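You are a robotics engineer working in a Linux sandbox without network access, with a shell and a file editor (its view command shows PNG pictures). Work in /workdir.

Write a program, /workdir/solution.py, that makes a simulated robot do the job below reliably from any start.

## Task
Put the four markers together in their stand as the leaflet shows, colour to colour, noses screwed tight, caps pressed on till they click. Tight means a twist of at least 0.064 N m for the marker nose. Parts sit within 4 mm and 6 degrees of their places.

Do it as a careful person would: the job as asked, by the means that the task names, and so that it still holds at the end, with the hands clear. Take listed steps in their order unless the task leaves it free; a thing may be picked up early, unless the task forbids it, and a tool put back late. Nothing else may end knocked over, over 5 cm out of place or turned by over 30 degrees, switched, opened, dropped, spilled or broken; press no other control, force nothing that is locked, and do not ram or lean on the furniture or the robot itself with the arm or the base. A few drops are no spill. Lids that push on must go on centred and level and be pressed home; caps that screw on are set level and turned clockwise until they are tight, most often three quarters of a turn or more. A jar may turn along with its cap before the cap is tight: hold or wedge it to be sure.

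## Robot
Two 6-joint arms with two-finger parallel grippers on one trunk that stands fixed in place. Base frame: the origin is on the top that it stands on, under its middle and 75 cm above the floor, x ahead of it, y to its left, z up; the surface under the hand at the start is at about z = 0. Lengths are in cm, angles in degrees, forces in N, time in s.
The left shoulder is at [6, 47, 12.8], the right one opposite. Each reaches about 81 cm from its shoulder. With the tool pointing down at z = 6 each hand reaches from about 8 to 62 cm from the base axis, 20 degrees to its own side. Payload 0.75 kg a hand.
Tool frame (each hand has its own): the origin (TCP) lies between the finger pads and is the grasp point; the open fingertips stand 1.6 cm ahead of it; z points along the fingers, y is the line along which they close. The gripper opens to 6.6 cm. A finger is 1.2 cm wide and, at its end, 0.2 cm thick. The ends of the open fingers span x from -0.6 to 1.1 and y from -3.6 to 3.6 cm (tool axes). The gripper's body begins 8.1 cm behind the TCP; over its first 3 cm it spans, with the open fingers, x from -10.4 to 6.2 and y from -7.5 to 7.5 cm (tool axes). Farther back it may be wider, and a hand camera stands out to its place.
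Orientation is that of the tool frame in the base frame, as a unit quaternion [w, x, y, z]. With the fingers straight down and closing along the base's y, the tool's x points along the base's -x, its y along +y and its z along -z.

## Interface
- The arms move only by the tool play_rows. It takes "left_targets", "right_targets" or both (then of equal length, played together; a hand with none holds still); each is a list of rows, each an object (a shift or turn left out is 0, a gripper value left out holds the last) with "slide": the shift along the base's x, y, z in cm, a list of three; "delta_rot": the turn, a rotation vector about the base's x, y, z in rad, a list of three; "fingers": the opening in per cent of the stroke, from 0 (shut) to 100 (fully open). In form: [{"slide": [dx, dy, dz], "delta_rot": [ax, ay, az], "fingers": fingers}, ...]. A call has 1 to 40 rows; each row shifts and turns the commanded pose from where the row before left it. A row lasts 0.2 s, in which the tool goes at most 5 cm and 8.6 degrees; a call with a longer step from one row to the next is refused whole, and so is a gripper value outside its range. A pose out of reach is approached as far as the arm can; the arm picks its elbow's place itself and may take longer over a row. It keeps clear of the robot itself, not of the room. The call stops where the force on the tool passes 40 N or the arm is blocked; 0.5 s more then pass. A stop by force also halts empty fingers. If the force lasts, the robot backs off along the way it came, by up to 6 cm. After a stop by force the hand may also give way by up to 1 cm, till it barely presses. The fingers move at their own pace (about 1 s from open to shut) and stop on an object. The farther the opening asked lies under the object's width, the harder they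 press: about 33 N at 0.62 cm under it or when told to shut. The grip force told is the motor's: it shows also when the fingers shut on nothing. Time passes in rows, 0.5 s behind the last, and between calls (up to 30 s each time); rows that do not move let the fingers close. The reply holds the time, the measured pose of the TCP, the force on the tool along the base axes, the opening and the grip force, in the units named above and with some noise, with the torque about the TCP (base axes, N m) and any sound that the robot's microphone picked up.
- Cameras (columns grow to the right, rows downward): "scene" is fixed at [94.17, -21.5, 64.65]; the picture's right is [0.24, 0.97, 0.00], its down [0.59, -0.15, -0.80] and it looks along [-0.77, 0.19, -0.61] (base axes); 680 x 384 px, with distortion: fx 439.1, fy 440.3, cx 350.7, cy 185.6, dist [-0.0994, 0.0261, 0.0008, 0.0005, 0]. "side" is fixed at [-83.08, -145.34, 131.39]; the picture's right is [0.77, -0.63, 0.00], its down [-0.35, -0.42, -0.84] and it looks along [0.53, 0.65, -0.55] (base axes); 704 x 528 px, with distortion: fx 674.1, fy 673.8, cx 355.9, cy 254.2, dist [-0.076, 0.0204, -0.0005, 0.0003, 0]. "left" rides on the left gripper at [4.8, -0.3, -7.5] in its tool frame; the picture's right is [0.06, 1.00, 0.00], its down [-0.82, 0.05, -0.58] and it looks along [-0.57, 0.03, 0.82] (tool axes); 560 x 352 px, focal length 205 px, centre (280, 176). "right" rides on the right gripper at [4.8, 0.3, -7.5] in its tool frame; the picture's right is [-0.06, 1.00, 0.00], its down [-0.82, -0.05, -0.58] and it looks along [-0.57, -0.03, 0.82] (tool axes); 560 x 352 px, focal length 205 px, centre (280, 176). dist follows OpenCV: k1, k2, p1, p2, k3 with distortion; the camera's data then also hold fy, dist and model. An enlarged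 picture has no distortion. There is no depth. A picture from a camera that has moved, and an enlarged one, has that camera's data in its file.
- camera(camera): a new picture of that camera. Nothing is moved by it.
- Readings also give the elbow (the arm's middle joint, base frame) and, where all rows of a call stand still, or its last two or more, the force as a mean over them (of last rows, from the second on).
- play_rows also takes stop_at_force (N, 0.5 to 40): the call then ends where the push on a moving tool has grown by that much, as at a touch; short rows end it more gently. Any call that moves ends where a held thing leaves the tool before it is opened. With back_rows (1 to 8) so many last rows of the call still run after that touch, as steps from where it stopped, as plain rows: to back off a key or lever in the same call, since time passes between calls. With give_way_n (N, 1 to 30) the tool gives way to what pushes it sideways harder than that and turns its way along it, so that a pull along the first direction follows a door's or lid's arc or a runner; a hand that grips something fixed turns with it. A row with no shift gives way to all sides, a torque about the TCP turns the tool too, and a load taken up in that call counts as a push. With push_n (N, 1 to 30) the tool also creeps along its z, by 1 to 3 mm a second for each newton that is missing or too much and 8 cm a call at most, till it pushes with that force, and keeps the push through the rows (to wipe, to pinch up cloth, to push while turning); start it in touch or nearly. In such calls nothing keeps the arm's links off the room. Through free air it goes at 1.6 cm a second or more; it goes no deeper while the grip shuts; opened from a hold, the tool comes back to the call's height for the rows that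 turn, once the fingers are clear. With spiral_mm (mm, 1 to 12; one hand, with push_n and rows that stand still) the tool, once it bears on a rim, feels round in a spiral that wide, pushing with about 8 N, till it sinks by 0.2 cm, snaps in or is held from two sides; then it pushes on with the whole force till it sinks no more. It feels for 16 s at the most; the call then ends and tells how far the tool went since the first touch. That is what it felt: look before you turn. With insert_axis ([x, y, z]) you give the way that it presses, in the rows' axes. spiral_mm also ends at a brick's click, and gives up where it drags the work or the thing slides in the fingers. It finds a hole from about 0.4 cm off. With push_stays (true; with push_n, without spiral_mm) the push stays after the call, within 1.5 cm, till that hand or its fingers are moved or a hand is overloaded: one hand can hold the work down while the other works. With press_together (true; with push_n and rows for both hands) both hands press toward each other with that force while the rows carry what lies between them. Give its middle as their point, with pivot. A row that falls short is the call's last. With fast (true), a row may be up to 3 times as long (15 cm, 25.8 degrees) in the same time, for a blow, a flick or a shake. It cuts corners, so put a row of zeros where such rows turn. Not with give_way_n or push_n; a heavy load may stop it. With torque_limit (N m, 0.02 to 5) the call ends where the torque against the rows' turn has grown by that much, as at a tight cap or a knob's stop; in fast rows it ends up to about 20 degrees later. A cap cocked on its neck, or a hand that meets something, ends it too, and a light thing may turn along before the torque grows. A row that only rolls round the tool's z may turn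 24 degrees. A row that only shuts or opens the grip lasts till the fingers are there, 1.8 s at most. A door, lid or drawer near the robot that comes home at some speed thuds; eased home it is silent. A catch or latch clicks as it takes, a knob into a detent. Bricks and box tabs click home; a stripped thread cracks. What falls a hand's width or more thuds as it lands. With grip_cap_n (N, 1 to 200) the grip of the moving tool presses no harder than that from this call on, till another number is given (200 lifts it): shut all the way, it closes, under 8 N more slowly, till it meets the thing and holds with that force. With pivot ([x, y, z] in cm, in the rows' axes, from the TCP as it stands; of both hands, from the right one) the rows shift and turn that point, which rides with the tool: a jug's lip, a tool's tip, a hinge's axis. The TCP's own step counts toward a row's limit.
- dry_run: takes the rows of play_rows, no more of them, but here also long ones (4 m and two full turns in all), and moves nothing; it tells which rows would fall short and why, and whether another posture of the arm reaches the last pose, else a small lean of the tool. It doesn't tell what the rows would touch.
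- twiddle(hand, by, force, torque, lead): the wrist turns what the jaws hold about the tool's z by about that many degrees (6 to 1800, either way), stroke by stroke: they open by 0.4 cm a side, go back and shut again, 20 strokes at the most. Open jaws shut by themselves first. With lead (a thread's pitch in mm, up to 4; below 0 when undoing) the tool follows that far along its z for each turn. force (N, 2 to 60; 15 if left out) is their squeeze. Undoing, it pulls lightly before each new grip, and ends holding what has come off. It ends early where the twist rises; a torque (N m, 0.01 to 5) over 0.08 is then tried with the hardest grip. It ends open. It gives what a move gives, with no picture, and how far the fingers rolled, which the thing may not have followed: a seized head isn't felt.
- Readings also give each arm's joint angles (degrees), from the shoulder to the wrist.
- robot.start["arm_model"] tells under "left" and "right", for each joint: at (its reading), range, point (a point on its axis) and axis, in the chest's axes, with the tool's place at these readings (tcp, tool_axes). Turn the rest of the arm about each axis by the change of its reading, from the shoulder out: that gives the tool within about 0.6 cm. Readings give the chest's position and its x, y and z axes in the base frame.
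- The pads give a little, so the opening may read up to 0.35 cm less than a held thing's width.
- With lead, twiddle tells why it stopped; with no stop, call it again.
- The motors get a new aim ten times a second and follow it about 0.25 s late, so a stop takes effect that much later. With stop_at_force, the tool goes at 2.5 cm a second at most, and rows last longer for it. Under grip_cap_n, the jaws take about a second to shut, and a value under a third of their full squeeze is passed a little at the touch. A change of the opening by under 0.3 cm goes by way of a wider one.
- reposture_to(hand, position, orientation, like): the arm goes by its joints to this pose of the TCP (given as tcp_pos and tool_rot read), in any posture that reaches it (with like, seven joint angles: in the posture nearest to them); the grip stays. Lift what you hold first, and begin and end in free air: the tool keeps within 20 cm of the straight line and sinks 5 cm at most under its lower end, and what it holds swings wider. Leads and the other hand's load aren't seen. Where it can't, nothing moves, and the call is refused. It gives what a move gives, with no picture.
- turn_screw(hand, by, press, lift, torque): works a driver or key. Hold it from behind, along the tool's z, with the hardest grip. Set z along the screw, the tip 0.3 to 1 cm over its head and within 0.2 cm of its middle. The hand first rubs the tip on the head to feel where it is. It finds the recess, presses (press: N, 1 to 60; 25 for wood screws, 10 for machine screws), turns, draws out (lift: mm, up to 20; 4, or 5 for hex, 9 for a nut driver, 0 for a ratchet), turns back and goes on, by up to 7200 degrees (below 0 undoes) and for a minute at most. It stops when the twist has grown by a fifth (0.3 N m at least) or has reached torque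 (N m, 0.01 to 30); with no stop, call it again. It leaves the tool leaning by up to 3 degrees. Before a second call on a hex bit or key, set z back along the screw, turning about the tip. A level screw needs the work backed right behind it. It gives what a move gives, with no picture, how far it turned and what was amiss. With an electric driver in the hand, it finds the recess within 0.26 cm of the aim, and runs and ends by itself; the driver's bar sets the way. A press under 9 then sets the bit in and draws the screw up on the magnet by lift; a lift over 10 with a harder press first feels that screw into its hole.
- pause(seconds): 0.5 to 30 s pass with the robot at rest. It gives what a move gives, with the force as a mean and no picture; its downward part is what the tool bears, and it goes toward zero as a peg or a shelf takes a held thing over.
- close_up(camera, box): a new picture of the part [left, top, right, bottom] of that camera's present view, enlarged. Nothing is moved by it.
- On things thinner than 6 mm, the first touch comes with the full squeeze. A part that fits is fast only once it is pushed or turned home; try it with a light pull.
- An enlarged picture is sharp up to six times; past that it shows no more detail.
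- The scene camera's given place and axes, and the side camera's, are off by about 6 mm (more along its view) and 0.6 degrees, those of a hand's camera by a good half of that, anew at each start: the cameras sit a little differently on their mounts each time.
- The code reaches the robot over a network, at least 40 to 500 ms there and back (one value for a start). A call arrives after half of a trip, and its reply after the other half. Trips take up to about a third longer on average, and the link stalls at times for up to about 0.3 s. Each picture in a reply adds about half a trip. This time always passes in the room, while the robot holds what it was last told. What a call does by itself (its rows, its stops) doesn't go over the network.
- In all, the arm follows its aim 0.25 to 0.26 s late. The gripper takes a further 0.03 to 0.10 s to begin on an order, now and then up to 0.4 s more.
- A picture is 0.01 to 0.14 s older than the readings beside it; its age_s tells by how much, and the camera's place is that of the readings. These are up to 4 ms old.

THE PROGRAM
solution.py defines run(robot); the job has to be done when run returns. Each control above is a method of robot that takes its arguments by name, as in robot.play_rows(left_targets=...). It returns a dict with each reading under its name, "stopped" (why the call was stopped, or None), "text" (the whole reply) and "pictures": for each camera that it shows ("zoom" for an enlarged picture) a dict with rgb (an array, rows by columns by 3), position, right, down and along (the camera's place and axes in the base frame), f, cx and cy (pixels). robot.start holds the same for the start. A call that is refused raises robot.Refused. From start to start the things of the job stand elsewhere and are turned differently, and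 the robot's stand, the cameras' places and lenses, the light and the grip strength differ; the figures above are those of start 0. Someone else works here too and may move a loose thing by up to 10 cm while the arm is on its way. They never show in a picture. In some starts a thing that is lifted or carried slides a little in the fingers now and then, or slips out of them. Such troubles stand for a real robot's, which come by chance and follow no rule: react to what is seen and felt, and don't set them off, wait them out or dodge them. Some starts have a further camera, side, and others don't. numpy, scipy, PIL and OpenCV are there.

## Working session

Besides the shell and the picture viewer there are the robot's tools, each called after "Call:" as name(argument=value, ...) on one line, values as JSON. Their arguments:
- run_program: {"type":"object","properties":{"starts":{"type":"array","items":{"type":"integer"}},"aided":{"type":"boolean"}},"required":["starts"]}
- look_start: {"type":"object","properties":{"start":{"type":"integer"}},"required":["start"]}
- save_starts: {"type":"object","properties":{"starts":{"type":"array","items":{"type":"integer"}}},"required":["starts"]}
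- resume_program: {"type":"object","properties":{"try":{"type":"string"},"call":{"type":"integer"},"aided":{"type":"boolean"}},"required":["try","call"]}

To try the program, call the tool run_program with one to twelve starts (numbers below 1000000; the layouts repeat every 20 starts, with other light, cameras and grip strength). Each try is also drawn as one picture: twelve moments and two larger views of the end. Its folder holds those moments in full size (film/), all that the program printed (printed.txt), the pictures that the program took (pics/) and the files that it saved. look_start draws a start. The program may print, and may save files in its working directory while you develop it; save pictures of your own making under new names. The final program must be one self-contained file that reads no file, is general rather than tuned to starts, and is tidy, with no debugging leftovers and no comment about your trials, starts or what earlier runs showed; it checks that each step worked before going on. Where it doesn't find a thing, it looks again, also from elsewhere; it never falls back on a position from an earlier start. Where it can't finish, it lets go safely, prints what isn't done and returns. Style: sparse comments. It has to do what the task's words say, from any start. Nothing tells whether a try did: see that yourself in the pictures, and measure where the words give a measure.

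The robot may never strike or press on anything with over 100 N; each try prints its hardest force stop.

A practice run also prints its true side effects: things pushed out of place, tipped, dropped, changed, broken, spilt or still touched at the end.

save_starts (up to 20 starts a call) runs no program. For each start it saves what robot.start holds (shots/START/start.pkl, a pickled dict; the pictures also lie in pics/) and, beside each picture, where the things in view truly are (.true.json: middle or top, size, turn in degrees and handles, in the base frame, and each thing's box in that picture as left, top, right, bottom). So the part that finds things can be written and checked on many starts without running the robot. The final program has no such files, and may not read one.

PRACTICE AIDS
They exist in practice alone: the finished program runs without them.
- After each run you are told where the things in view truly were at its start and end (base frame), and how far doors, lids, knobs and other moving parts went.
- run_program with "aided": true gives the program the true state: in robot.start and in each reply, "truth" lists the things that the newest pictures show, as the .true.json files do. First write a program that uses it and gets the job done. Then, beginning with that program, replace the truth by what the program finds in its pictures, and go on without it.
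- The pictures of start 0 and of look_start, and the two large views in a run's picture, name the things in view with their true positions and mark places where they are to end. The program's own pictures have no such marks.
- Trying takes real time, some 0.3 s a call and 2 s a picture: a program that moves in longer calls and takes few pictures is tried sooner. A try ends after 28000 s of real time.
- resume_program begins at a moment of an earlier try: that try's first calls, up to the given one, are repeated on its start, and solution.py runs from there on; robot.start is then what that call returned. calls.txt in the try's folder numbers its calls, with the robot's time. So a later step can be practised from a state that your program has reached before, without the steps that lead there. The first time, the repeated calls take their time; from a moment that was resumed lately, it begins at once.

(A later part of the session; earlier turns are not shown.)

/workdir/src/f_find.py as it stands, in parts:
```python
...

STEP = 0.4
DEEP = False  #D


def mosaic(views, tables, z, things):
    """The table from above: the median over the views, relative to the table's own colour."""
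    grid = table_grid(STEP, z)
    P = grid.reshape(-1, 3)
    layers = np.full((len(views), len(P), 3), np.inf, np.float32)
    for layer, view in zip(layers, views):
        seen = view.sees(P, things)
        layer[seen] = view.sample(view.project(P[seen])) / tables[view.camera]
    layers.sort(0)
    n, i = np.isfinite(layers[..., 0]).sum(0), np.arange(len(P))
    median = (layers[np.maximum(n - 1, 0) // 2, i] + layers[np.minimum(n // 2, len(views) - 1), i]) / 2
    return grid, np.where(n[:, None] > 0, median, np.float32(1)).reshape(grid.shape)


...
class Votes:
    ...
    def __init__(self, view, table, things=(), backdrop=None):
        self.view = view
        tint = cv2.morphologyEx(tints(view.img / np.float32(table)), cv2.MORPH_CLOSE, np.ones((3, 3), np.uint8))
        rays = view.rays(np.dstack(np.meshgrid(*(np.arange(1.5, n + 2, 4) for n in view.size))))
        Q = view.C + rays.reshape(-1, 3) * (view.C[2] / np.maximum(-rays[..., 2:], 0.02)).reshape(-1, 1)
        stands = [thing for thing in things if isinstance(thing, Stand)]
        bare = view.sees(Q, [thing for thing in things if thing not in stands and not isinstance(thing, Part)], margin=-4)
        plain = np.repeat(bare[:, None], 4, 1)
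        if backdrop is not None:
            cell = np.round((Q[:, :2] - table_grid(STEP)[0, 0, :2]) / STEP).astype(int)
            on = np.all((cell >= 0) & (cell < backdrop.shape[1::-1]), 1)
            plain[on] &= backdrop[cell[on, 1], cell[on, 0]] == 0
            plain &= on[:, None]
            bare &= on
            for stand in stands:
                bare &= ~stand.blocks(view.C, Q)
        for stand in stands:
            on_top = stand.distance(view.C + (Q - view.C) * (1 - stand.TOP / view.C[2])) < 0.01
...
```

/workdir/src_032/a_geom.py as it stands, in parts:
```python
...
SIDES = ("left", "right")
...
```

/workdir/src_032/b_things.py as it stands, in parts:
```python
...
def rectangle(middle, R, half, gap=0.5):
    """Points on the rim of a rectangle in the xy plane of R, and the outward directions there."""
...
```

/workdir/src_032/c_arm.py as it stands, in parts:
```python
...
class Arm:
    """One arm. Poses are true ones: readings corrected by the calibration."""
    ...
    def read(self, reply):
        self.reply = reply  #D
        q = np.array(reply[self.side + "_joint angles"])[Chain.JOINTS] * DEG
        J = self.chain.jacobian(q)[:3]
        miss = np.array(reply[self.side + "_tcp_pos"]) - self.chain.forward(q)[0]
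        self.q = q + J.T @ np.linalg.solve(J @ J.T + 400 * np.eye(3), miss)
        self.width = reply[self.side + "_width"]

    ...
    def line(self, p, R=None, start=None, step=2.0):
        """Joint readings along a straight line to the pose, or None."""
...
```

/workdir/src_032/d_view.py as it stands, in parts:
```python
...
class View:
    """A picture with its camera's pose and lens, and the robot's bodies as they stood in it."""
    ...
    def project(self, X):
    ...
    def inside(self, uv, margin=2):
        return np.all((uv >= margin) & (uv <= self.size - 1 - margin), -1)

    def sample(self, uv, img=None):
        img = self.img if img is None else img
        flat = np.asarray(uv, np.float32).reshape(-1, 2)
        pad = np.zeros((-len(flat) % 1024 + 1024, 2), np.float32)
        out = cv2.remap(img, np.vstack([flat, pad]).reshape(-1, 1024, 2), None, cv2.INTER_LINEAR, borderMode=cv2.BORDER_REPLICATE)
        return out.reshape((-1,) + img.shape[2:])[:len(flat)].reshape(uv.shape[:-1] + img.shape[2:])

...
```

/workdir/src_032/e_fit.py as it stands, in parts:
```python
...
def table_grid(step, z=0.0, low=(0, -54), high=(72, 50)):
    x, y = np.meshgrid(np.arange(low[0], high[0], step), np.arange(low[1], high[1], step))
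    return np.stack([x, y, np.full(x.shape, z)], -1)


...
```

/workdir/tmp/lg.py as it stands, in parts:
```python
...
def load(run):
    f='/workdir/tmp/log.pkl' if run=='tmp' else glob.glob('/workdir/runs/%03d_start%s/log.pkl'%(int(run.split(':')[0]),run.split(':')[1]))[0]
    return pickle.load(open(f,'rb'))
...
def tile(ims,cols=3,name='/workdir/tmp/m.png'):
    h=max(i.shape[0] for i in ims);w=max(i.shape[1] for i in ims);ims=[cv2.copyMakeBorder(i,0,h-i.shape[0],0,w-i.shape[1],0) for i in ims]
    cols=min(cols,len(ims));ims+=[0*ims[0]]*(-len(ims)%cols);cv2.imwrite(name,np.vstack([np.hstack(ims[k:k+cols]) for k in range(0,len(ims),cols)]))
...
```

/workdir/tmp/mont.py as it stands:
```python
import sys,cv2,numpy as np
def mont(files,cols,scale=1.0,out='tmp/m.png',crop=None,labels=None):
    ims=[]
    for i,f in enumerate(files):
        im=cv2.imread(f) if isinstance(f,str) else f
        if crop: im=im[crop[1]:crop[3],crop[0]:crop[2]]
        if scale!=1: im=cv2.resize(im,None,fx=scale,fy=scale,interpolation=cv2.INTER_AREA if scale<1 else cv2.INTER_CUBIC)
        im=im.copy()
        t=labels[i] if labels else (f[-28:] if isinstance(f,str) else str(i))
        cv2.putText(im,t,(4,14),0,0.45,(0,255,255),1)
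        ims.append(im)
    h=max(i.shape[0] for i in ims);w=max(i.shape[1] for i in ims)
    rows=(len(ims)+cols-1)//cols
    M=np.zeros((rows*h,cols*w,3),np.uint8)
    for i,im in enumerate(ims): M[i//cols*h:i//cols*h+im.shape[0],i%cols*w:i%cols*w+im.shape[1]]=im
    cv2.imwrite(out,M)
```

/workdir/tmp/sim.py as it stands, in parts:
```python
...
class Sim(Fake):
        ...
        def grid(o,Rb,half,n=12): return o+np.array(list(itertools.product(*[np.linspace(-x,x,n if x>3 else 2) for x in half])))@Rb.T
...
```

```bash
cd /workdir; cat > tmp/q1.py <<'E'
import json,cv2,numpy as np
c=json.load(open('runs/032_start719/pics/000_scene.json'))
for n in ['00_0s','02_144s','04_349s','11_2431s']:
    im=cv2.imread('runs/032_start719/film/%s.png'%n).astype(int);print(im.shape)
    m=((im[...,1]-np.maximum(im[...,0],im[...,2]))>18).astype(np.uint8)
    k,l,st,ce=cv2.connectedComponentsWithStats(m)
    for s,u in zip(st[1:],ce[1:]):
        if s[4]<15: continue
        x=cv2.undistortPoints(np.array([[[(u[0]+.5-c['cx'])/c['f'],(u[1]+.5-c['cy'])/c['fy']]]]),np.eye(3),np.array(c['dist'],float))[0,0]
        d=x[0]*np.array(c['right'])+x[1]*np.array(c['down'])+np.array(c['along']);C=np.array(c['position'])
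        print(n,s[4],(C+d*(2-C[2])/d[2]).round(1))
E
timeout 60 python3 tmp/q1.py; cat src/c_arm.py
```

```text
(400, 640, 3)
00_0s 39 [48.5 -6.8  2. ]
00_0s 76 [49.7  8.7  2. ]
00_0s 19 [31.6 27.7  2. ]
00_0s 130 [23.1 -2.4  2. ]
00_0s 18 [25.8 33.8  2. ]
00_0s 73 [13.7 13.1  2. ]
00_0s 74 [ 4.8 -8.   2. ]
(400, 640, 3)
02_144s 82 [49.8  8.7  2. ]
02_144s 38 [48.3 -6.6  2. ]
02_144s 20 [31.5 27.6  2. ]
02_144s 83 [22.6 -2.3  2. ]
02_144s 69 [13.7 13.2  2. ]
(400, 640, 3)
04_349s 79 [49.8  8.7  2. ]
04_349s 38 [48.3 -6.6  2. ]
04_349s 74 [22.5 -2.5  2. ]
04_349s 69 [13.7 13.2  2. ]
04_349s 66 [ 4.7 -7.9  2. ]
(400, 640, 3)
11_2431s 45 [48.4 -6.7  2. ]
11_2431s 80 [49.6  8.6  2. ]
11_2431s 199 [23.4 -2.6  2. ]
11_2431s 77 [-2.8 -9.1  2. ]


# ---------------------------------------------------------------- arms

class Chain:
    """Kinematics of one arm: turret, shoulder, elbow and a spherical wrist."""
    JOINTS = [0, 1, 3, 4, 5, 6]

    def __init__(self, start, side):
        model = start["arm_model"][side]
        point = np.array(model["point"])
        self.sign = model["axis"][0][2]
        self.base = point[1] + np.round(start["chest position"], 1)
        upper = point[3] - point[1]
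        self.upper = norm(upper)
        self.crank = np.arctan2(upper[:2] @ level(self.sign * model["at"][0] * DEG)[:2], upper[2]) - model["at"][1] * DEG
        self.fore = round(norm(point[5] - point[3]), 1)
        self.hand = round(norm(np.array(model["tcp"]) - point[5]), 1)
        self.limits = np.array(model["range"])[self.JOINTS] * DEG

    def links(self, q):
        """Elbow, wrist and TCP, with the axes of forearm and tool."""
        s = self.sign
        turret = rot_z(s * q[0])
        elbow = self.base + turret @ rot_y(q[1] + self.crank)[:, 2] * self.upper
        fore = turret @ rot_y(q[1] + q[2]) @ rot_z(s * q[3])
        wrist = elbow + fore[:, 2] * self.fore
        R = fore @ rot_y(q[4]) @ rot_z(s * q[5])
        return elbow, wrist, wrist + R[:, 2] * self.hand, fore, R

    def forward(self, q):
        _, _, p, _, R = self.links(q)
        return p, R

    def jacobian(self, q):
        elbow, wrist, p, fore, R = self.links(q)
        s = self.sign
        hinge = rot_z(s * q[0])[:, 1]
        axes = np.array([s * UP, hinge, hinge, s * fore[:, 2], fore[:, 1], s * R[:, 2]])
        at = np.array([self.base, self.base, elbow, wrist, wrist, wrist])
        return np.vstack([np.cross(axes, p - at).T, axes.T])

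    def inverse(self, p, R):
        s = self.sign
        w = p - R[:, 2] * self.hand - self.base
        r, d = norm(w[:2]), norm(w)
        bend = (d * d - self.upper ** 2 - self.fore ** 2) / (2 * self.upper * self.fore)
        if abs(bend) >= 1:
            return None
        bend = np.arccos(bend)
        slope = np.arctan2(r, w[2]) - np.arctan2(self.fore * np.sin(bend), self.upper + self.fore * np.cos(bend))
        q1, q2, q3 = s * heading(w), slope - self.crank, bend + self.crank
        M = (rot_z(s * q1) @ rot_y(q2 + q3)).T @ R
        a, b = heading(M[:, 2]), np.arctan2(norm(M[:2, 2]), M[2, 2])
        return np.array([q1, q2, q3, s * a, b, s * heading((rot_z(a) @ rot_y(b)).T @ M[:, 0])])

    def loads(self, q):
        """Lever of the hand's weight about each joint, in half metres."""
        elbow, wrist, _, fore, R = self.links(q)
        hand = 8 * R[:, 2]
        out = level(self.sign * q[0])
        moment = np.array([-hand[1], hand[0], 0])
        return np.array([0, (wrist + hand - self.base) @ out, (wrist + hand - elbow) @ out,
                         self.sign * moment @ fore[:, 2], moment @ fore[:, 1], 0]) / 50


# The hand as balls (x, y, z, radius) in the tool frame; a finger's y counts from its pad.
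FINGER = np.array([(0.2, 0.15, 1.4, 0.3), (0.7, 0.15, 1.4, 0.3), (-0.05, 0.4, 0.6, 0.45), (0.7, 0.4, 0.6, 0.45),
                   (-0.3, 0.7, -0.5, 0.65), (0.7, 0.7, -0.5, 0.65), (-0.75, 1.2, -1.9, 0.9), (0.75, 1.2, -1.9, 0.9),
                   (-1.3, 1.6, -3.5, 1.15), (0.85, 1.6, -3.5, 1.15), (-1.9, 1.7, -5, 1.25), (1.5, 1.7, -5, 1.25),
                   (-1.2, 1.7, -6.7, 1.4), (0.6, 1.7, -6.7, 1.4)])
HAND = np.array([(x, y, -9, 2.1) for x in (-1.5, 0.5) for y in np.linspace(-6, 6, 6)]
                + [(3.3, 0, -8.6, 1), (5, 0, -8.4, 1.4), (-9.4, -1, -11.7, 3), (-9.4, 1, -11.7, 3), (-6, 0, -12.3, 1.8),
                   (-0.8, 0, -12, 3.6), (-0.8, 0, -16, 4.3), (0, 0, -20, 5)])
PINCH = np.array([0.3, 0.0, 1.1])


class Arm:
    """One arm. Poses are true ones: readings corrected by the calibration."""

    def __init__(self, robot, side):
        self.robot, self.side = robot, side
        self.chain = Chain(robot.start, side)
        self.cal = np.zeros(18)                 # joint offsets, camera mount, sag
        self.read(robot.start)
        self.cmd = self.q.copy()                # joint command, as far as it is known
        self.way = np.zeros(6)                  # the side on which each joint's friction was last taken up
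        self.stopped, self.clicked = None, False
        self.load = None                        # the held part, in the tool frame
        self.snags = []                         # joint readings at which a step went wrong
        self.barred = []                        # and those that the arm would not go to
        picture = robot.start["pictures"][side]
        R = orthonormal(np.array(robot.start["arm_model"][side]["tool_axes"]).T)
        self.eye, self.eye_axes = np.array([4.8, 0.29 * self.chain.sign, -7.48]), R.T @ camera_axes(picture)
        self.eye_shift = np.array(picture["position"]) - robot.start[side + "_tcp_pos"] - R @ self.eye

    def read(self, reply):
        self.reply = reply  #D
        q = np.array(reply[self.side + "_joint angles"])[Chain.JOINTS] * DEG
        J = self.chain.jacobian(q)[:3]
        miss = np.array(reply[self.side + "_tcp_pos"]) - self.chain.forward(q)[0]
        self.q = q + J.T @ np.linalg.solve(J @ J.T + 400 * np.eye(3), miss)
        self.width = reply[self.side + "_width"]

    def error(self, q, cal=None):
        cal = self.cal if cal is None else cal
        return cal[:6] + cal[12:] * self.chain.loads(q)

    def pose(self, q=None, cal=None):
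        q = self.q if q is None else q
        return self.chain.forward(q + self.error(q, cal))

    def camera_pose(self, q, cal=None):
        cal = self.cal if cal is None else cal
        p, R = self.pose(q, cal)
        return p + R @ (self.eye + cal[6:9]), R @ rot(cal[9:12]) @ self.eye_axes

    def held(self):
        return self.load.out_of(*self.pose())

    def balls(self, q, opening, load=None):
        elbow, wrist, p, _, R = self.chain.links(q + self.error(q))
        finger = FINGER + [0, opening / 2, 0, 0]
        balls = [finger, finger * [1, -1, 1, 1], HAND]
        if load is not None:
            balls.append(np.c_[load.at(np.linspace(0.8, load.length - 0.8, 6)), np.full(6, load.radius)])
        balls = np.vstack(balls)
        balls[:, :3] = p + balls[:, :3] @ R.T
        t = np.linspace(0.15, 1, 7)[:, None]
        limbs = np.vstack([wrist + t * (elbow - wrist), elbow + 0.5 * t * (self.chain.base - elbow)])
        return np.vstack([balls, np.c_[limbs, np.full(14, 4.5)]])

    def body(self, q=None):
        """The arm with a margin around it, as an obstacle to the other one."""
        return Balls(self.balls(self.q if q is None else q, self.width, self.load) + [0, 0, 0, 2.5])

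    def allows(self, q, margin):
        """Whether the joint readings are clear of limits and singularities."""
        chain = self.chain
        low, high = chain.limits.T + np.array([[1], [-1]]) * margin * DEG
        wrist_out = chain.upper * np.sin(q[1] + chain.crank) + chain.fore * np.sin(q[1] + q[2])
        return (np.all(q > low) and np.all(q < high) and wrist_out > 9 + margin
                and q[2] > chain.crank + 4 * margin * DEG and q[4] > 5 * margin * DEG)

    def solve(self, p, R, margin=3.0):
        """Joint readings at which the tool truly has this pose, or None."""
        q = self.chain.inverse(np.asarray(p, float), R)
        q = None if q is None else q - self.error(q)
        return q if q is not None and self.allows(q, margin) else None

    def strain(self, q):
        """Cost of a posture: stretched out, twisted, or near a limit, a singularity or a snag."""
        bend, twist, wrist, roll = (q[2] - self.chain.crank) / DEG, q[3] / DEG, q[4] / DEG, q[5] / DEG
        parts = [(40 - bend) / 15, abs(twist) / 60, (38 - wrist) / 12, (wrist - 110) / 10, (abs(roll) - 135) / 30]
        return float(np.sum(np.maximum(parts, 0) ** 2)) + sum(3 * np.exp(-(norm(q - snag) / (28 * DEG)) ** 2) for snag in self.snags)

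    def radial(self, p):
        return heading(np.asarray(p)[:2] - self.chain.base[:2])

    def reach(self, p):
        return norm(np.asarray(p)[:2] - self.chain.base[:2])

    def band(self, q):
        """Half the width of each joint's dead band."""
        return np.array([0.14, 0.25 + 0.6 * abs(self.chain.loads(q)[1]), 0.5, 0.15, 0.2, 0.1]) * DEG

    def lead(self, q, way):
        """How far the command has to stand ahead of the joints."""
        return way * self.band(q) - np.array([0, 0.6 * self.chain.loads(q)[1], 0, 0, 0, 0]) * DEG

    def rows(self, path, pace):
        """Rows through the joint readings in path; also the command and friction state they leave."""
        rows, cmd, way, last = [], self.cmd, self.way, self.q
        for q in path:
            way = np.where(np.abs(q - last) > 0.01 * DEG, np.sign(q - last), way)
            goal = q + self.lead(q, way)
            a, b = self.chain.forward(last), self.chain.forward(q)
            n = int(max(norm(b[0] - a[0]) / pace, np.abs(q - last).max() / (11 * DEG)) + 0.999) or 1
            while True:
                aims = [cmd] + [goal + (last - q) * (1 - k / n) for k in range(1, n + 1)]
                poses = [self.chain.forward(c) for c in aims]
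                steps = [(b[0] - a[0], rotvec(b[1] @ a[1].T)) for a, b in zip(poses, poses[1:])]
                if all(norm(s) < 4.9 and norm(w) < 8.4 * DEG for s, w in steps[1:]):
                    break
                n += 1
            for s, w in steps:
                m = int(max(norm(s) / 4.9, norm(w) / (8.4 * DEG))) + 1
                rows += [{"slide": (s / m).tolist(), "delta_rot": (w / m).tolist()} for _ in range(m)]
            cmd, last = goal, q
        return rows, cmd, way

    def play(self, rows, **options):
        """Plays rows; False if they were cut short."""
        for i in range(0, len(rows), 40):
            reply = self.robot.play_rows(**{self.side + "_targets": rows[i:i + 40]}, **options)
            self.read(reply)
            self.stopped = reply["stopped"] or ("out of reach" if "out of reach" in reply["text"] else None)
            self.clicked |= bool(re.search("heard.*(snap|click)", reply["text"]))
            if self.load is not None and self.width < self.load.radius:
                self.resync()
                raise Slipped(self)
            if self.stopped:
                self.resync()
                return False
        return True

    def resync(self):
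        self.way = np.zeros(6)
        self.cmd = self.q + self.lead(self.q, self.way)

    def follow(self, path, pace=4.0, free=True, rest=0, fingers=None, **options):
        """Moves through joint readings. In free air the miss at the end corrects the command's estimate."""
        before = self.q
        rows, cmd, way = self.rows(path, pace)
        if fingers is not None:
            rows[0]["fingers"] = 100 * fingers / 6.6
        if not self.play(rows + [{} for _ in range(rest)], **options):
            return False
        self.cmd, self.way = cmd, way
        if free:
            swept = np.abs(np.diff([before] + list(path), axis=0)).sum(0) > 0.5 * DEG
            slack = self.cmd - self.q - self.lead(self.q, 0)
            band = self.band(self.q)
            self.cmd = self.q + self.lead(self.q, 0) + np.where(swept, way * band, np.clip(slack, -band, band))
        return True

    def line(self, p, R=None, start=None, step=2.0):
        """Joint readings along a straight line to the pose, or None."""
        q = self.q if start is None else start
        p0, R0 = self.pose(q)
        w = np.zeros(3) if R is None else rotvec(R @ R0.T)
        n = int(max(norm(p - p0) / step, norm(w) / (7 * DEG))) + 1
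        path = []
        for k in range(1, n + 1):
            nxt = self.solve(p0 + (p - p0) * k / n, rot(w * k / n) @ R0, margin=1.0)
            if nxt is None or np.abs(nxt - q).max() > 40 * DEG:
                return None
            q = nxt
            path.append(q)
        return path

    def slide(self, p, R=None, pace=2.0, **options):
        path = self.line(np.asarray(p, float), R, step=pace)
        if path is None:
            raise Trouble("the %s arm cannot reach that pose" % self.side)
        return self.follow(path, pace, **options)

    def settle(self, p, R, tolerance, tip=PINCH, onward=-UP, tries=3):
        """Comes to the pose with the friction taken up for a stroke along onward."""
        goal = self.solve(p, R, margin=1.0)
        if goal is None or np.abs(goal - self.q).max() > 90 * DEG:
            raise Trouble("the %s arm cannot reach that pose" % self.side)
        rate = np.linalg.lstsq(self.chain.jacobian(goal + self.error(goal)), np.r_[onward, 0, 0, 0], rcond=1e-3)[0]
        rate = np.clip(rate, -3 * DEG, 3 * DEG)
        run_up = np.where(rate < -0.02 * DEG, -1, 1) * np.maximum(0.8 * np.abs(rate), np.array([3, 6, 6, 5, 5, 5]) * DEG / 10)
        for _ in range(tries):
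            if not self.follow([goal - run_up, goal - run_up, goal - 0.4 * run_up, goal], pace=2.0, rest=1):
                raise Trouble("the %s arm was stopped: %s" % (self.side, self.stopped))
            if self.is_at(p, R, tolerance, tip, onward):
                break

    def is_at(self, p, R, tolerance, tip=PINCH, onward=-UP):
        at, axes = self.pose()
        miss = at + axes @ tip - p - R @ tip
        return norm(np.cross(miss, onward)) < tolerance and abs(miss @ onward) < 2.5 * tolerance

    def nudge(self, miss, drops, **options):
        """Fine move without turning: one row for each drop, and sideways by miss.

        The turret is left in the middle of its dead band unless it has to move."""
        before = self.q
        true = before + self.error(before)
        wrist = self.chain.links(true)[1]
        out = level(self.radial(wrist))
        side = np.cross(UP, out) * self.chain.sign
        aside = miss @ side if abs(miss @ side) > 0.035 else 0.0
        way = np.sign(aside)
        slack = self.band(before)[0] * self.reach(wrist)
        shifts = np.outer(drops, -UP)
        shifts[0] += (aside + (0.8 * way - self.way[0]) * slack) * side + (miss @ out) * out
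        as_read = self.chain.jacobian(before)[:3] @ np.linalg.pinv(self.chain.jacobian(true))[:, :3]
        shifts = np.diff(np.round(np.cumsum(shifts @ as_read.T, 0), 2), axis=0, prepend=0)
        if not self.play([{"slide": s.tolist()} for s in shifts], **options):
            return False
        moved = self.q - before
        p, R = self.chain.forward(self.cmd)
        cmd = self.chain.inverse(p + shifts.sum(0), R)
        self.cmd = self.cmd + moved if cmd is None else cmd
        way = 0.8 * way + (aside - moved[0] * self.reach(wrist)) / slack
        self.way = np.where(np.abs(moved) > 0.15 * DEG, np.sign(moved), self.way)
        self.way[0] = np.sign(moved[0]) if abs(moved[0]) > 0.04 * DEG else np.clip(way, -1, 1)
        return True

    def roll(self, by, step, **options):
        """Turns the last joint alone, by step degrees a row."""
        n = int(abs(by) / (step * DEG)) + 1
        axis = self.chain.forward(self.cmd)[1][:, 2]
        done = self.play([{"delta_rot": (axis * by / n).tolist()} for _ in range(n)], **options)
        if done:
            self.cmd[5] += by * self.chain.sign
        return done

    def push(self, force, rows):
        """Starts to push down; returns the options that keep the push up.

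        The soft arm slides outward under a push, the more the hand leans, so the push is aimed a little inward."""
        p, R = self.pose()
        axis = unit(-UP - (0.12 + 0.18 * norm(R[:2, 2])) * level(self.radial(p)))
        options = dict(push_n=force, insert_axis=axis.tolist())
        self.play([{} for _ in range(rows)], **options)
        self.resync()
        return options

    def shove(self, by, **options):
        """Shifts the command while the hand is held, which makes the arm bear sideways."""
        self.play([{"slide": (by / 4).tolist()} for _ in range(4)], **options)
        self.resync()

    def ease_off(self):
        """Takes back a push, which would drive the hand down once the fingers open."""
        if not self.stopped:
            self.play([{"slide": [0, 0, 0.25]} for _ in range(5)], stop_at_force=1)
        self.resync()

    def grip(self, opening):
        self.play([{"fingers": float(np.clip(100 * opening / 6.6, 0, 100))}])
        return self.width
```

View /workdir/runs/032_start719/film/11_2431s.png

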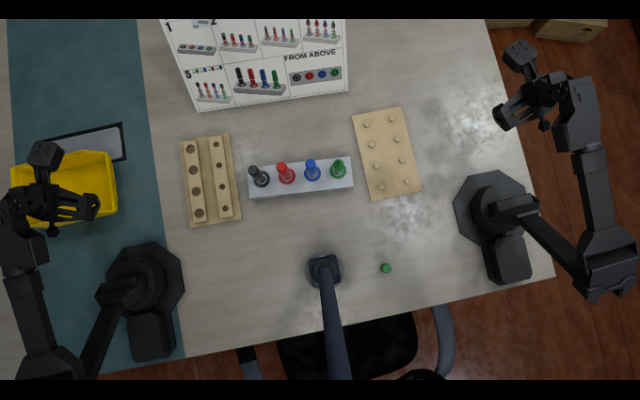

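```bash
cd /workdir; ls shots | tr '\n' ' '; ls shots/0 shots/0/pics; cat > tmp/q2.py <<'E'
import json,glob,numpy as np
for s in range(20):
    P=[]
    for f in glob.glob('shots/%d/pics/*.true.json'%s):
        t=json.load(open(f))
        t=t if isinstance(t,list) else t.get('things',t)
        for o in t:
            if 'cap' in o['name'] or 'nose' in o['name']:
                P.append(o.get('middle') or o.get('top'))
    P=np.array(P);print(s,P.min(0)[:2],P.max(0)[:2])
E
timeout 60 python3 tmp/q2.py || head -c 600 shots/0/pics/000_scene.true.json; cat tmp/e15.py; sed -n 85,160p src/e_fit.py
```

```text
0 1 10 11 12 13 14 15 16 17 18 19 2 20 3 4 40 5 6 60 7 8 9 shots/0:
pics
start.pkl

shots/0/pics:
000_left.json
000_left.png
000_left.true.json
000_right.json
000_right.png
000_right.true.json
000_scene.json
000_scene.png
000_scene.true.json
000_side.json
000_side.png
000_side.true.json
{"time_s": 0.0, "things": [{"name": "marker stand", "centre": [27.9, 2.9, 1.9], "size": [27.0, 8.0, 3.7], "yaw": -94.0, "tilt": 0, "foot_top_z": [0.0, 3.7], "box": [327, 196, 459, 249]}, {"name": "marker barrel", "centre": [36.9, 29.0, 5.6], "size": [2.3, 2.2, 9.5], "yaw": -90.0, "tilt": 0, "foot_top_z": [0.8, 10.3], "box": [517, 194, 536, 230]}, {"name": "ink cartridge", "centre": [31.1, 22.0, 6.1], "size": [1.4, 1.4, 10.6], "yaw": -90.0, "tilt": 0, "foot_top_z": [0.8, 11.4], "box": [476, 179, 490, 217]}, {"name": "marker barrel", "centre": [25.3, 29.0, 5.6], "size": [2.3, 2.2, 9.5], "yaw": -# replay of every take_stock against truth: e15.py run:start ...
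from lg import *
import dev,re
OUT=[]
dev.note=lambda *a:OUT.append(a)
NAME={'barrel':'marker barrel','cartridge':'ink cartridge','nose':'marker nose','cap':'nib cap'}
dev.DEEP=True;M=[]
only_first='first' in sys.argv
for r in [a for a in sys.argv[1:] if ':' in a]:
    start,log=load(r);L=open('/workdir/runs/%03d_start%s/notes.txt'%(int(r.split(':')[0]),r.split(':')[1])).read().split('\n')
    doubted=None;last=0
    for l in L:
        m=re.search(r'TROUBLE .*?(\w+) (barrel|cartridge|nose|cap)',l)
        if m: doubted=(m[2],m[1])
        m=re.search(r' p(\d+) stock',l)
        if not m: continue
        k=int(m[1]);j=state(start,log[k]);V=[]
        if not j.stand.colours: j.tables={}
        i=k-1
        while log[i]['cam'] in SIDES and log[i]['pic']['f']<210 and i>0 and (doubted is None or len(V)<12): i-=1;V.append(i+1)
        W=[]
        for i in V[::-1]:
            setarms(j,log[i],cal=False);W.append(View(unpack(log[i]),j.arms,log[i]['cam']))
        setarms(j,log[k]);scene=View(unpack(log[k]),j.arms,'scene')
        OUT.clear();t=time.time();j.locate_stand(W,scene);j.take_stock([scene]+W,doubted);t=time.time()-t
        T={}
        for e in log[k-len(V):k+1]:
            for x in e['truth'] or []: T[x['name'],tuple(np.round(x['centre']))]=x
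        after={p[:2]:Part(*p) for p in log[k+1]['parts']} if k+1<len(log) else {}
        bad=[];off=np.median([min((np.array(x['centre'])-p.middle for x in T.values() if x['name']==NAME[p.kind]),key=norm) for p in j.parts.values() if p.kind!='cap'],0)
        for key,p in j.parts.items():
            if key in j.fitted: continue
            d=min([norm(np.array(x['centre'])-p.middle-off) for x in T.values() if x['name']==NAME[p.kind]],default=99)
            o=after.get(key);ch=o is None or norm(o.middle-p.middle)>0.5 or o.axis@p.axis<0.8 and p.kind!='cap'
            if d>0.8 and key!=('cap','green') or ch: bad.append('%s %s d%.1f %s'%(p,p.middle.round(1),d,'(was %s)'%(o and o.middle.round(1)) if ch else ''))
        print(r,k,doubted and doubted[::-1],len(V),'%.0fs'%t,j.missing(),bad,flush=True)
        for o in OUT:
            if o[0]=='  loose':
                for p,al in o[2]:
                    me=[x for x in al if x[1] is p][0][0]
                    riv=max([x[0][0] for x in al if x[1].kind!=p.kind and norm(x[1].middle-p.middle)<3],default=0)
                    row=[me[0],me[1],me[0]-riv];M.append(row+[p.colour=='black'])
                    if row[2]<0 or row[1]<0.72: print('     ',p,p.upright,np.round(row,2))
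        if only_first: break
M=np.array(M)
for k in(0,1): print(k,np.percentile(M[M[:,3]==k][:,:3],[0,5,50],0))
            x = np.linalg.solve(H + prior, A.T @ (w * y) - prior @ moved)
        moved += x
        for k, (thing, W, name) in enumerate(things):
            if W is not None:
                setattr(thing, name, getattr(thing, name) + x[6 * k:6 * k + 3])
                thing.R = rot(x[6 * k + 3:6 * k + 6]) @ thing.R
    good = (np.abs(y - A @ x) < 0.4 * reaches[-1]) & (strength > 2.5)
    counts = [int((owner == k).sum()) for k in range(len(bodies))]
    return [float(good[owner == k].sum() / max(c, 1)) for k, c in enumerate(counts)], counts, H


def table_grid(step, z=0.0, low=(0, -54), high=(72, 50)):
    x, y = np.meshgrid(np.arange(low[0], high[0], step), np.arange(low[1], high[1], step))
    return np.stack([x, y, np.full(x.shape, z)], -1)


def shifted(image, by):
    return cv2.warpAffine(image, np.float32([[1, 0, -by[0]], [0, 1, -by[1]]]), image.shape[::-1])


def find_stand(view, things=()):
    """The stand by its row of four rings, or None."""
    step = 0.25
    grid = table_grid(step, Stand.TOP, high=(62, 40))
    seen = view.sees(grid.reshape(-1, 3), things).reshape(grid.shape[:2]).astype(np.float32)
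    light = np.log(view.sample(view.project(grid), view.img.min(-1)) + 10)
    ring = np.zeros_like(light)
    for d in circle(16) / step:
        rise = np.clip(shifted(light, 2.65 * d) - shifted(light, 1.8 * d), -0.25, 0.25) / 0.25
        ring += rise * shifted(seen, 2.65 * d) * shifted(seen, 1.8 * d) / 16
    best = 0.5, None, None
    for yaw in np.arange(0, np.pi, 1.5 * DEG):
        four = np.array([shifted(ring, (i - 1.5) * Stand.PITCH * level(yaw) / step) for i in range(4)])
        row = 0.7 * four.min(0) + 0.3 * four.mean(0)
        if row.max() > best[0]:
            best = row.max(), grid.reshape(-1, 3)[row.argmax()], yaw
    if best[1] is None:
        return None
    stands = [Stand(best[1] - Stand.ASIDE * level(yaw + np.pi / 2), yaw) for yaw in (best[2], best[2] + np.pi)]
    scale = view.f[0] / norm(view.C - best[1])
    shares = [refine([(view, None)], [(s, stiffness([0.15, 0.15, 1e-3], [1e-3, 1e-3, 1]))],
                     [max(2, 0.3 * scale)] * 3, things)[0][0] for s in stands]
    return stands[int(np.argmax(shares))]


def ring_contrast(view, P):
    """For each set of points on the stand's rings and just outside them, how much lighter the latter are."""
    uv = view.project(P)
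    ring, top = np.swapaxes(view.sample(uv, view.img.min(-1)), 0, 1)
    seen = view.inside(uv).all(1) & ((ring > 0.3 * np.percentile(ring, 75)) | (ring < top))
    return (np.clip((top - ring) / (ring + top + 20), -0.2, 0.2) * seen).sum(1)


def ring_shift(view, stand, things):
    """The camera's shift across its view that brings the stand's rings to where they show."""
    P = np.array([stand.rings(r, 24).reshape(-1, 3) for r in (1.9, 2.45)])
    P = P[:, view.sees(P[0], things) & view.sees(P[1], things)]
    if P.shape[1] < 12:
        return np.zeros(3)
    shifts = np.array(list(itertools.product(np.arange(-1.5, 1.6, 0.15), repeat=2))) @ view.R[:, :2].T
    return shifts[np.argmax(ring_contrast(view, P - shifts[:, None, None]) - 0.03 * P.shape[1] * np.linalg.norm(shifts, axis=1))]


def outline_shift(view, bodies, things):
    """The camera's shift across its view from which most of the bodies' outlines can be matched."""
    def matched(shift):
        trial = [(copy.copy(view), stiffness(0.25, 0.35))]
        shares, counts, _ = refine(trial, [(body, None) for body in bodies], (7, 5, 3), things, [shift])
        return np.dot(shares, counts) / max(sum(counts), 1) - 0.1 * norm(shift)

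    return max(np.array(list(itertools.product(np.linspace(-0.7, 0.7, 5), repeat=2))) @ view.R[:, :2].T, key=matched)


def sight_stand(view, stand, spread, things=()):
    """Finds the camera's pose against the stand; returns it with its information matrix, or None."""
    view = copy.copy(view)Traceback (most recent call last):
  File "/workdir/tmp/q2.py", line 10, in <module>
    P=np.array(P);print(s,P.min(0)[:2],P.max(0)[:2])
                          ~~~~~^^^
    return umr_minimum(a, axis, None, out, keepdims, initial, where)
TypeError: '<=' not supported between instances of 'NoneType' and 'NoneType'
```

```bash
cd /workdir; sed -i "s/o.get('middle') or o.get('top')/o['centre']/" tmp/q2.py; timeout 60 python3 tmp/q2.py; cat > tmp/q3.py <<'E'
from lg import *
import pickle
ims=[]
for s in range(20):
    st=pickle.load(open('/workdir/shots/%d/start.pkl'%s,'rb'))
    class R: start=st
    arms={k:Arm(R,k) for k in SIDES}
    v=View(st['pictures']['scene'],arms,'scene')
    g=table_grid(0.5,0,(-30,-70),(85,60))
    im=np.uint8(v.sample(v.project(g))*v.inside(v.project(g))[...,None]).transpose(1,0,2)[::-1,::-1].copy()
    f=lambda x,y:(int((60-y)*2),int((85-x)*2))
    cv2.rectangle(im,f(72,50),f(0,-54),(255,255,0),1);cv2.line(im,f(-10,50),f(-10,-54),(255,0,255),1)
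    cv2.putText(im,str(s),(2,14),0,.5,(255,255,255));ims.append(im)
tile(ims,5)
E
cd tmp; cat dev.py | head -20; timeout 120 python3 q3.py
```

```text
0 [ 14.2 -35.6] [46.6  8.6]
1 [ 23.3 -42.6] [53.4  2.4]
2 [ 13.  -36.3] [47.4  3.1]
3 [ 21.7 -34.8] [58.5  1.7]
4 [ 18.  -33.7] [46.5 13.2]
5 [ 25.5 -34.2] [53.4 13. ]
6 [ 13.2 -40.5] [48.3 -6.5]
7 [ 22.5 -28. ] [55.6  0.8]
8 [ 23.  -39.7] [51.6  5.6]
9 [ 17.2 -23.3] [51.6 -7. ]
10 [ 25.4 -39.9] [56.9  8.7]
11 [ 25.2 -41.2] [49.5  9.8]
12 [ 18.5 -33.5] [52.2  1. ]
13 [ 12.6 -31.1] [44.3 -0.5]
14 [ 16.1 -32. ] [49.6 12.6]
15 [ 17.9 -37.8] [40.1 -3. ]
16 [ 19.5 -32.4] [46.7 -7.3]
17 [ 22.6 -32.2] [56.8  7.1]
18 [ 13.3 -31. ] [38.9 12.3]
19 [ 14.7 -40.6] [39.9 14.6]
import pickle,types,glob,sys,time,json,os
sys.path.insert(0,'/workdir/tmp')
from mont import mont
for f in sorted(glob.glob('/workdir/src/[a-z]_*.py')): exec(compile(open(f).read(),f,'exec'))
np.set_printoptions(precision=2,suppress=True,linewidth=190)
def draw(view,bodies,scale=1,col=(0,255,255),gain=1.0,things=()):
    im=cv2.resize(np.clip(view.img[...,::-1]*gain,0,255).astype(np.uint8),None,fx=scale,fy=scale,interpolation=cv2.INTER_CUBIC)
    for b in bodies:
        P=b.outline(view.C)[0];uv=view.project(P);ok=view.inside(uv);P,uv=P[ok],uv[ok]
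        if not len(P): continue
        fm=~view.sees(P,[o for o in list(bodies)+list(things) if o is not b])
        for u,m in zip(uv,fm):
            u=tuple(int(x) for x in ((u+.5)*scale-.5).round())
            if scale>1.5: cv2.circle(im,u,1,(255,0,255) if m else col,-1)
            else: im[u[1],u[0]]=(255,0,255) if m else col
    return im
def truths(s):
    seen={}
    for f in glob.glob(f'/workdir/shots/{s%20}/pics/*.true.json'):
        for t in json.load(open(f))['things']: seen[(t['name'],tuple(t['centre']))]=t
```

View /workdir/tmp/m.png

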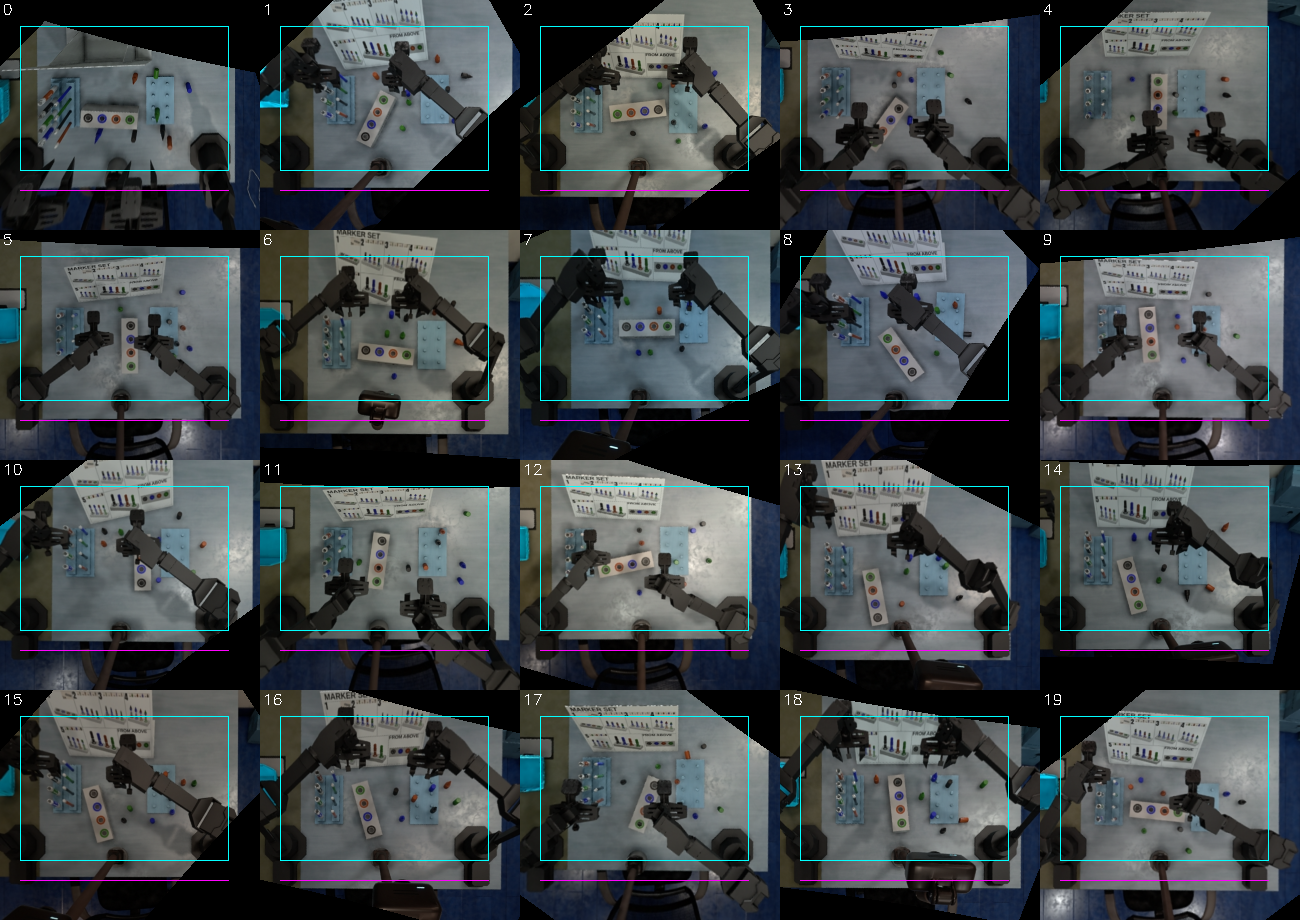

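```bash
cd /workdir; python3 - <<'E'
import re
p='src/f_find.py';s=open(p).read()
s=s.replace('''STEP = 0.4
''','''STEP = 0.4
CORNER = np.array([-16, -64])                   # of the mapped area; parts are looked for from 8 cm inside it
''')
s=s.replace('''    grid = table_grid(STEP, z)
    P = grid.reshape''','''    grid = table_grid(STEP, z, CORNER)
    P = grid.reshape''')
s=s.replace("(Q[:, :2] - table_grid(STEP)[0, 0, :2])","(Q[:, :2] - CORNER)")
s=s.replace('''    grid = table_grid(STEP, z)
    total''','''    grid = table_grid(STEP, z, CORNER + 8)
    total''')
open(p,'w').write(s)
E
diff -r src src_032; ls -d runs/0{27,28,29,30,31}_* | while read d; do [ -f $d/log.pkl ] && echo -n "${d#runs/} "; done; cat tmp/lg.py | head -40
```

```text
diff -r src/f_find.py src_032/f_find.py
6d5
< CORNER = np.array([-16, -64])                   # of the mapped area; parts are looked for from 8 cm inside it
12c11
<     grid = table_grid(STEP, z, CORNER)
---
>     grid = table_grid(STEP, z)
82c81
<             cell = np.round((Q[:, :2] - CORNER) / STEP).astype(int)
---
>             cell = np.round((Q[:, :2] - table_grid(STEP)[0, 0, :2]) / STEP).astype(int)
166c165
<     grid = table_grid(STEP, z, CORNER + 8)
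---
>     grid = table_grid(STEP, z)
027_start404 027_start412 027_start413 027_start416 027_start418 027_start419 028_start500 028_start502 028_start503 028_start504 028_start505 028_start507 028_start509 028_start510 028_start511 028_start514 028_start517 028_start518 029_start600 029_start601 029_start602 029_start603 029_start604 029_start605 029_start606 029_start607 029_start608 029_start609 029_start610 029_start611 030_start612 030_start613 030_start614 030_start615 030_start616 030_start617 030_start618 030_start619 030_start621 030_start623 030_start628 030_start631 031_start641 031_start643 031_start644 031_start648 031_start649 031_start653 031_start654 031_start655 031_start656 031_start658 031_start673 031_start674 from dev import *
def load(run):
    f='/workdir/tmp/log.pkl' if run=='tmp' else glob.glob('/workdir/runs/%03d_start%s/log.pkl'%(int(run.split(':')[0]),run.split(':')[1]))[0]
    return pickle.load(open(f,'rb'))
def state(start,e):
    j=Job(Stub(start));setarms(j,e)
    if e['stand']: j.stand=Stand(*e['stand'][:2]);j.stand.colours=e['stand'][2]
    j.parts={p[:2]:Part(*p) for p in e['parts']};j.fitted=set(e['fitted']);j.easel=Easel(*e['easel']);j.boards=[Board(*b) for b in e['boards']]
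    j.tables=e['tables'];j.backdrop=e['backdrop'];return j
def view(j,e):
    old={k:(a.q,a.width,a.load,a.cal) for k,a in j.arms.items()};setarms(j,e);v=View(unpack(e),j.arms,e['cam'])
    for k,a in j.arms.items(): a.q,a.width,a.load,a.cal=old[k]
    return v
def show(start,log,i,scale=1,raw=False,gain=1.0):
    e=log[i];j=state(start,e);v=view(j,e);B=[]
    if 'fit' in e and not raw:
        v.C,v.R,parts,st=e['fit'];B=[Part(*p) for p in parts]+([Stand(*st)] if st else [])
    im=draw(v,B,scale,gain=gain);cv2.putText(im,'%d %s'%(i,e['cam']),(4,16),0,.55,(0,128,255),2);return im
def tile(ims,cols=3,name='/workdir/tmp/m.png'):
    h=max(i.shape[0] for i in ims);w=max(i.shape[1] for i in ims);ims=[cv2.copyMakeBorder(i,0,h-i.shape[0],0,w-i.shape[1],0) for i in ims]
    cols=min(cols,len(ims));ims+=[0*ims[0]]*(-len(ims)%cols);cv2.imwrite(name,np.vstack([np.hstack(ims[k:k+cols]) for k in range(0,len(ims),cols)]))
if __name__=='__main__':
    a=sys.argv[1:];raw='raw' in a;sc=2 if 'x2' in a else 1;g=2. if 'g2' in a else 1.;a=[x for x in a if x not in('raw','x2','g2')];ims=[]
    for x in a:
        if ':' in x or x=='tmp': start,log=load(x)
        else: ims.append(show(start,log,int(x),sc,raw,g))
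    tile(ims,3 if sc==1 else 2)
```

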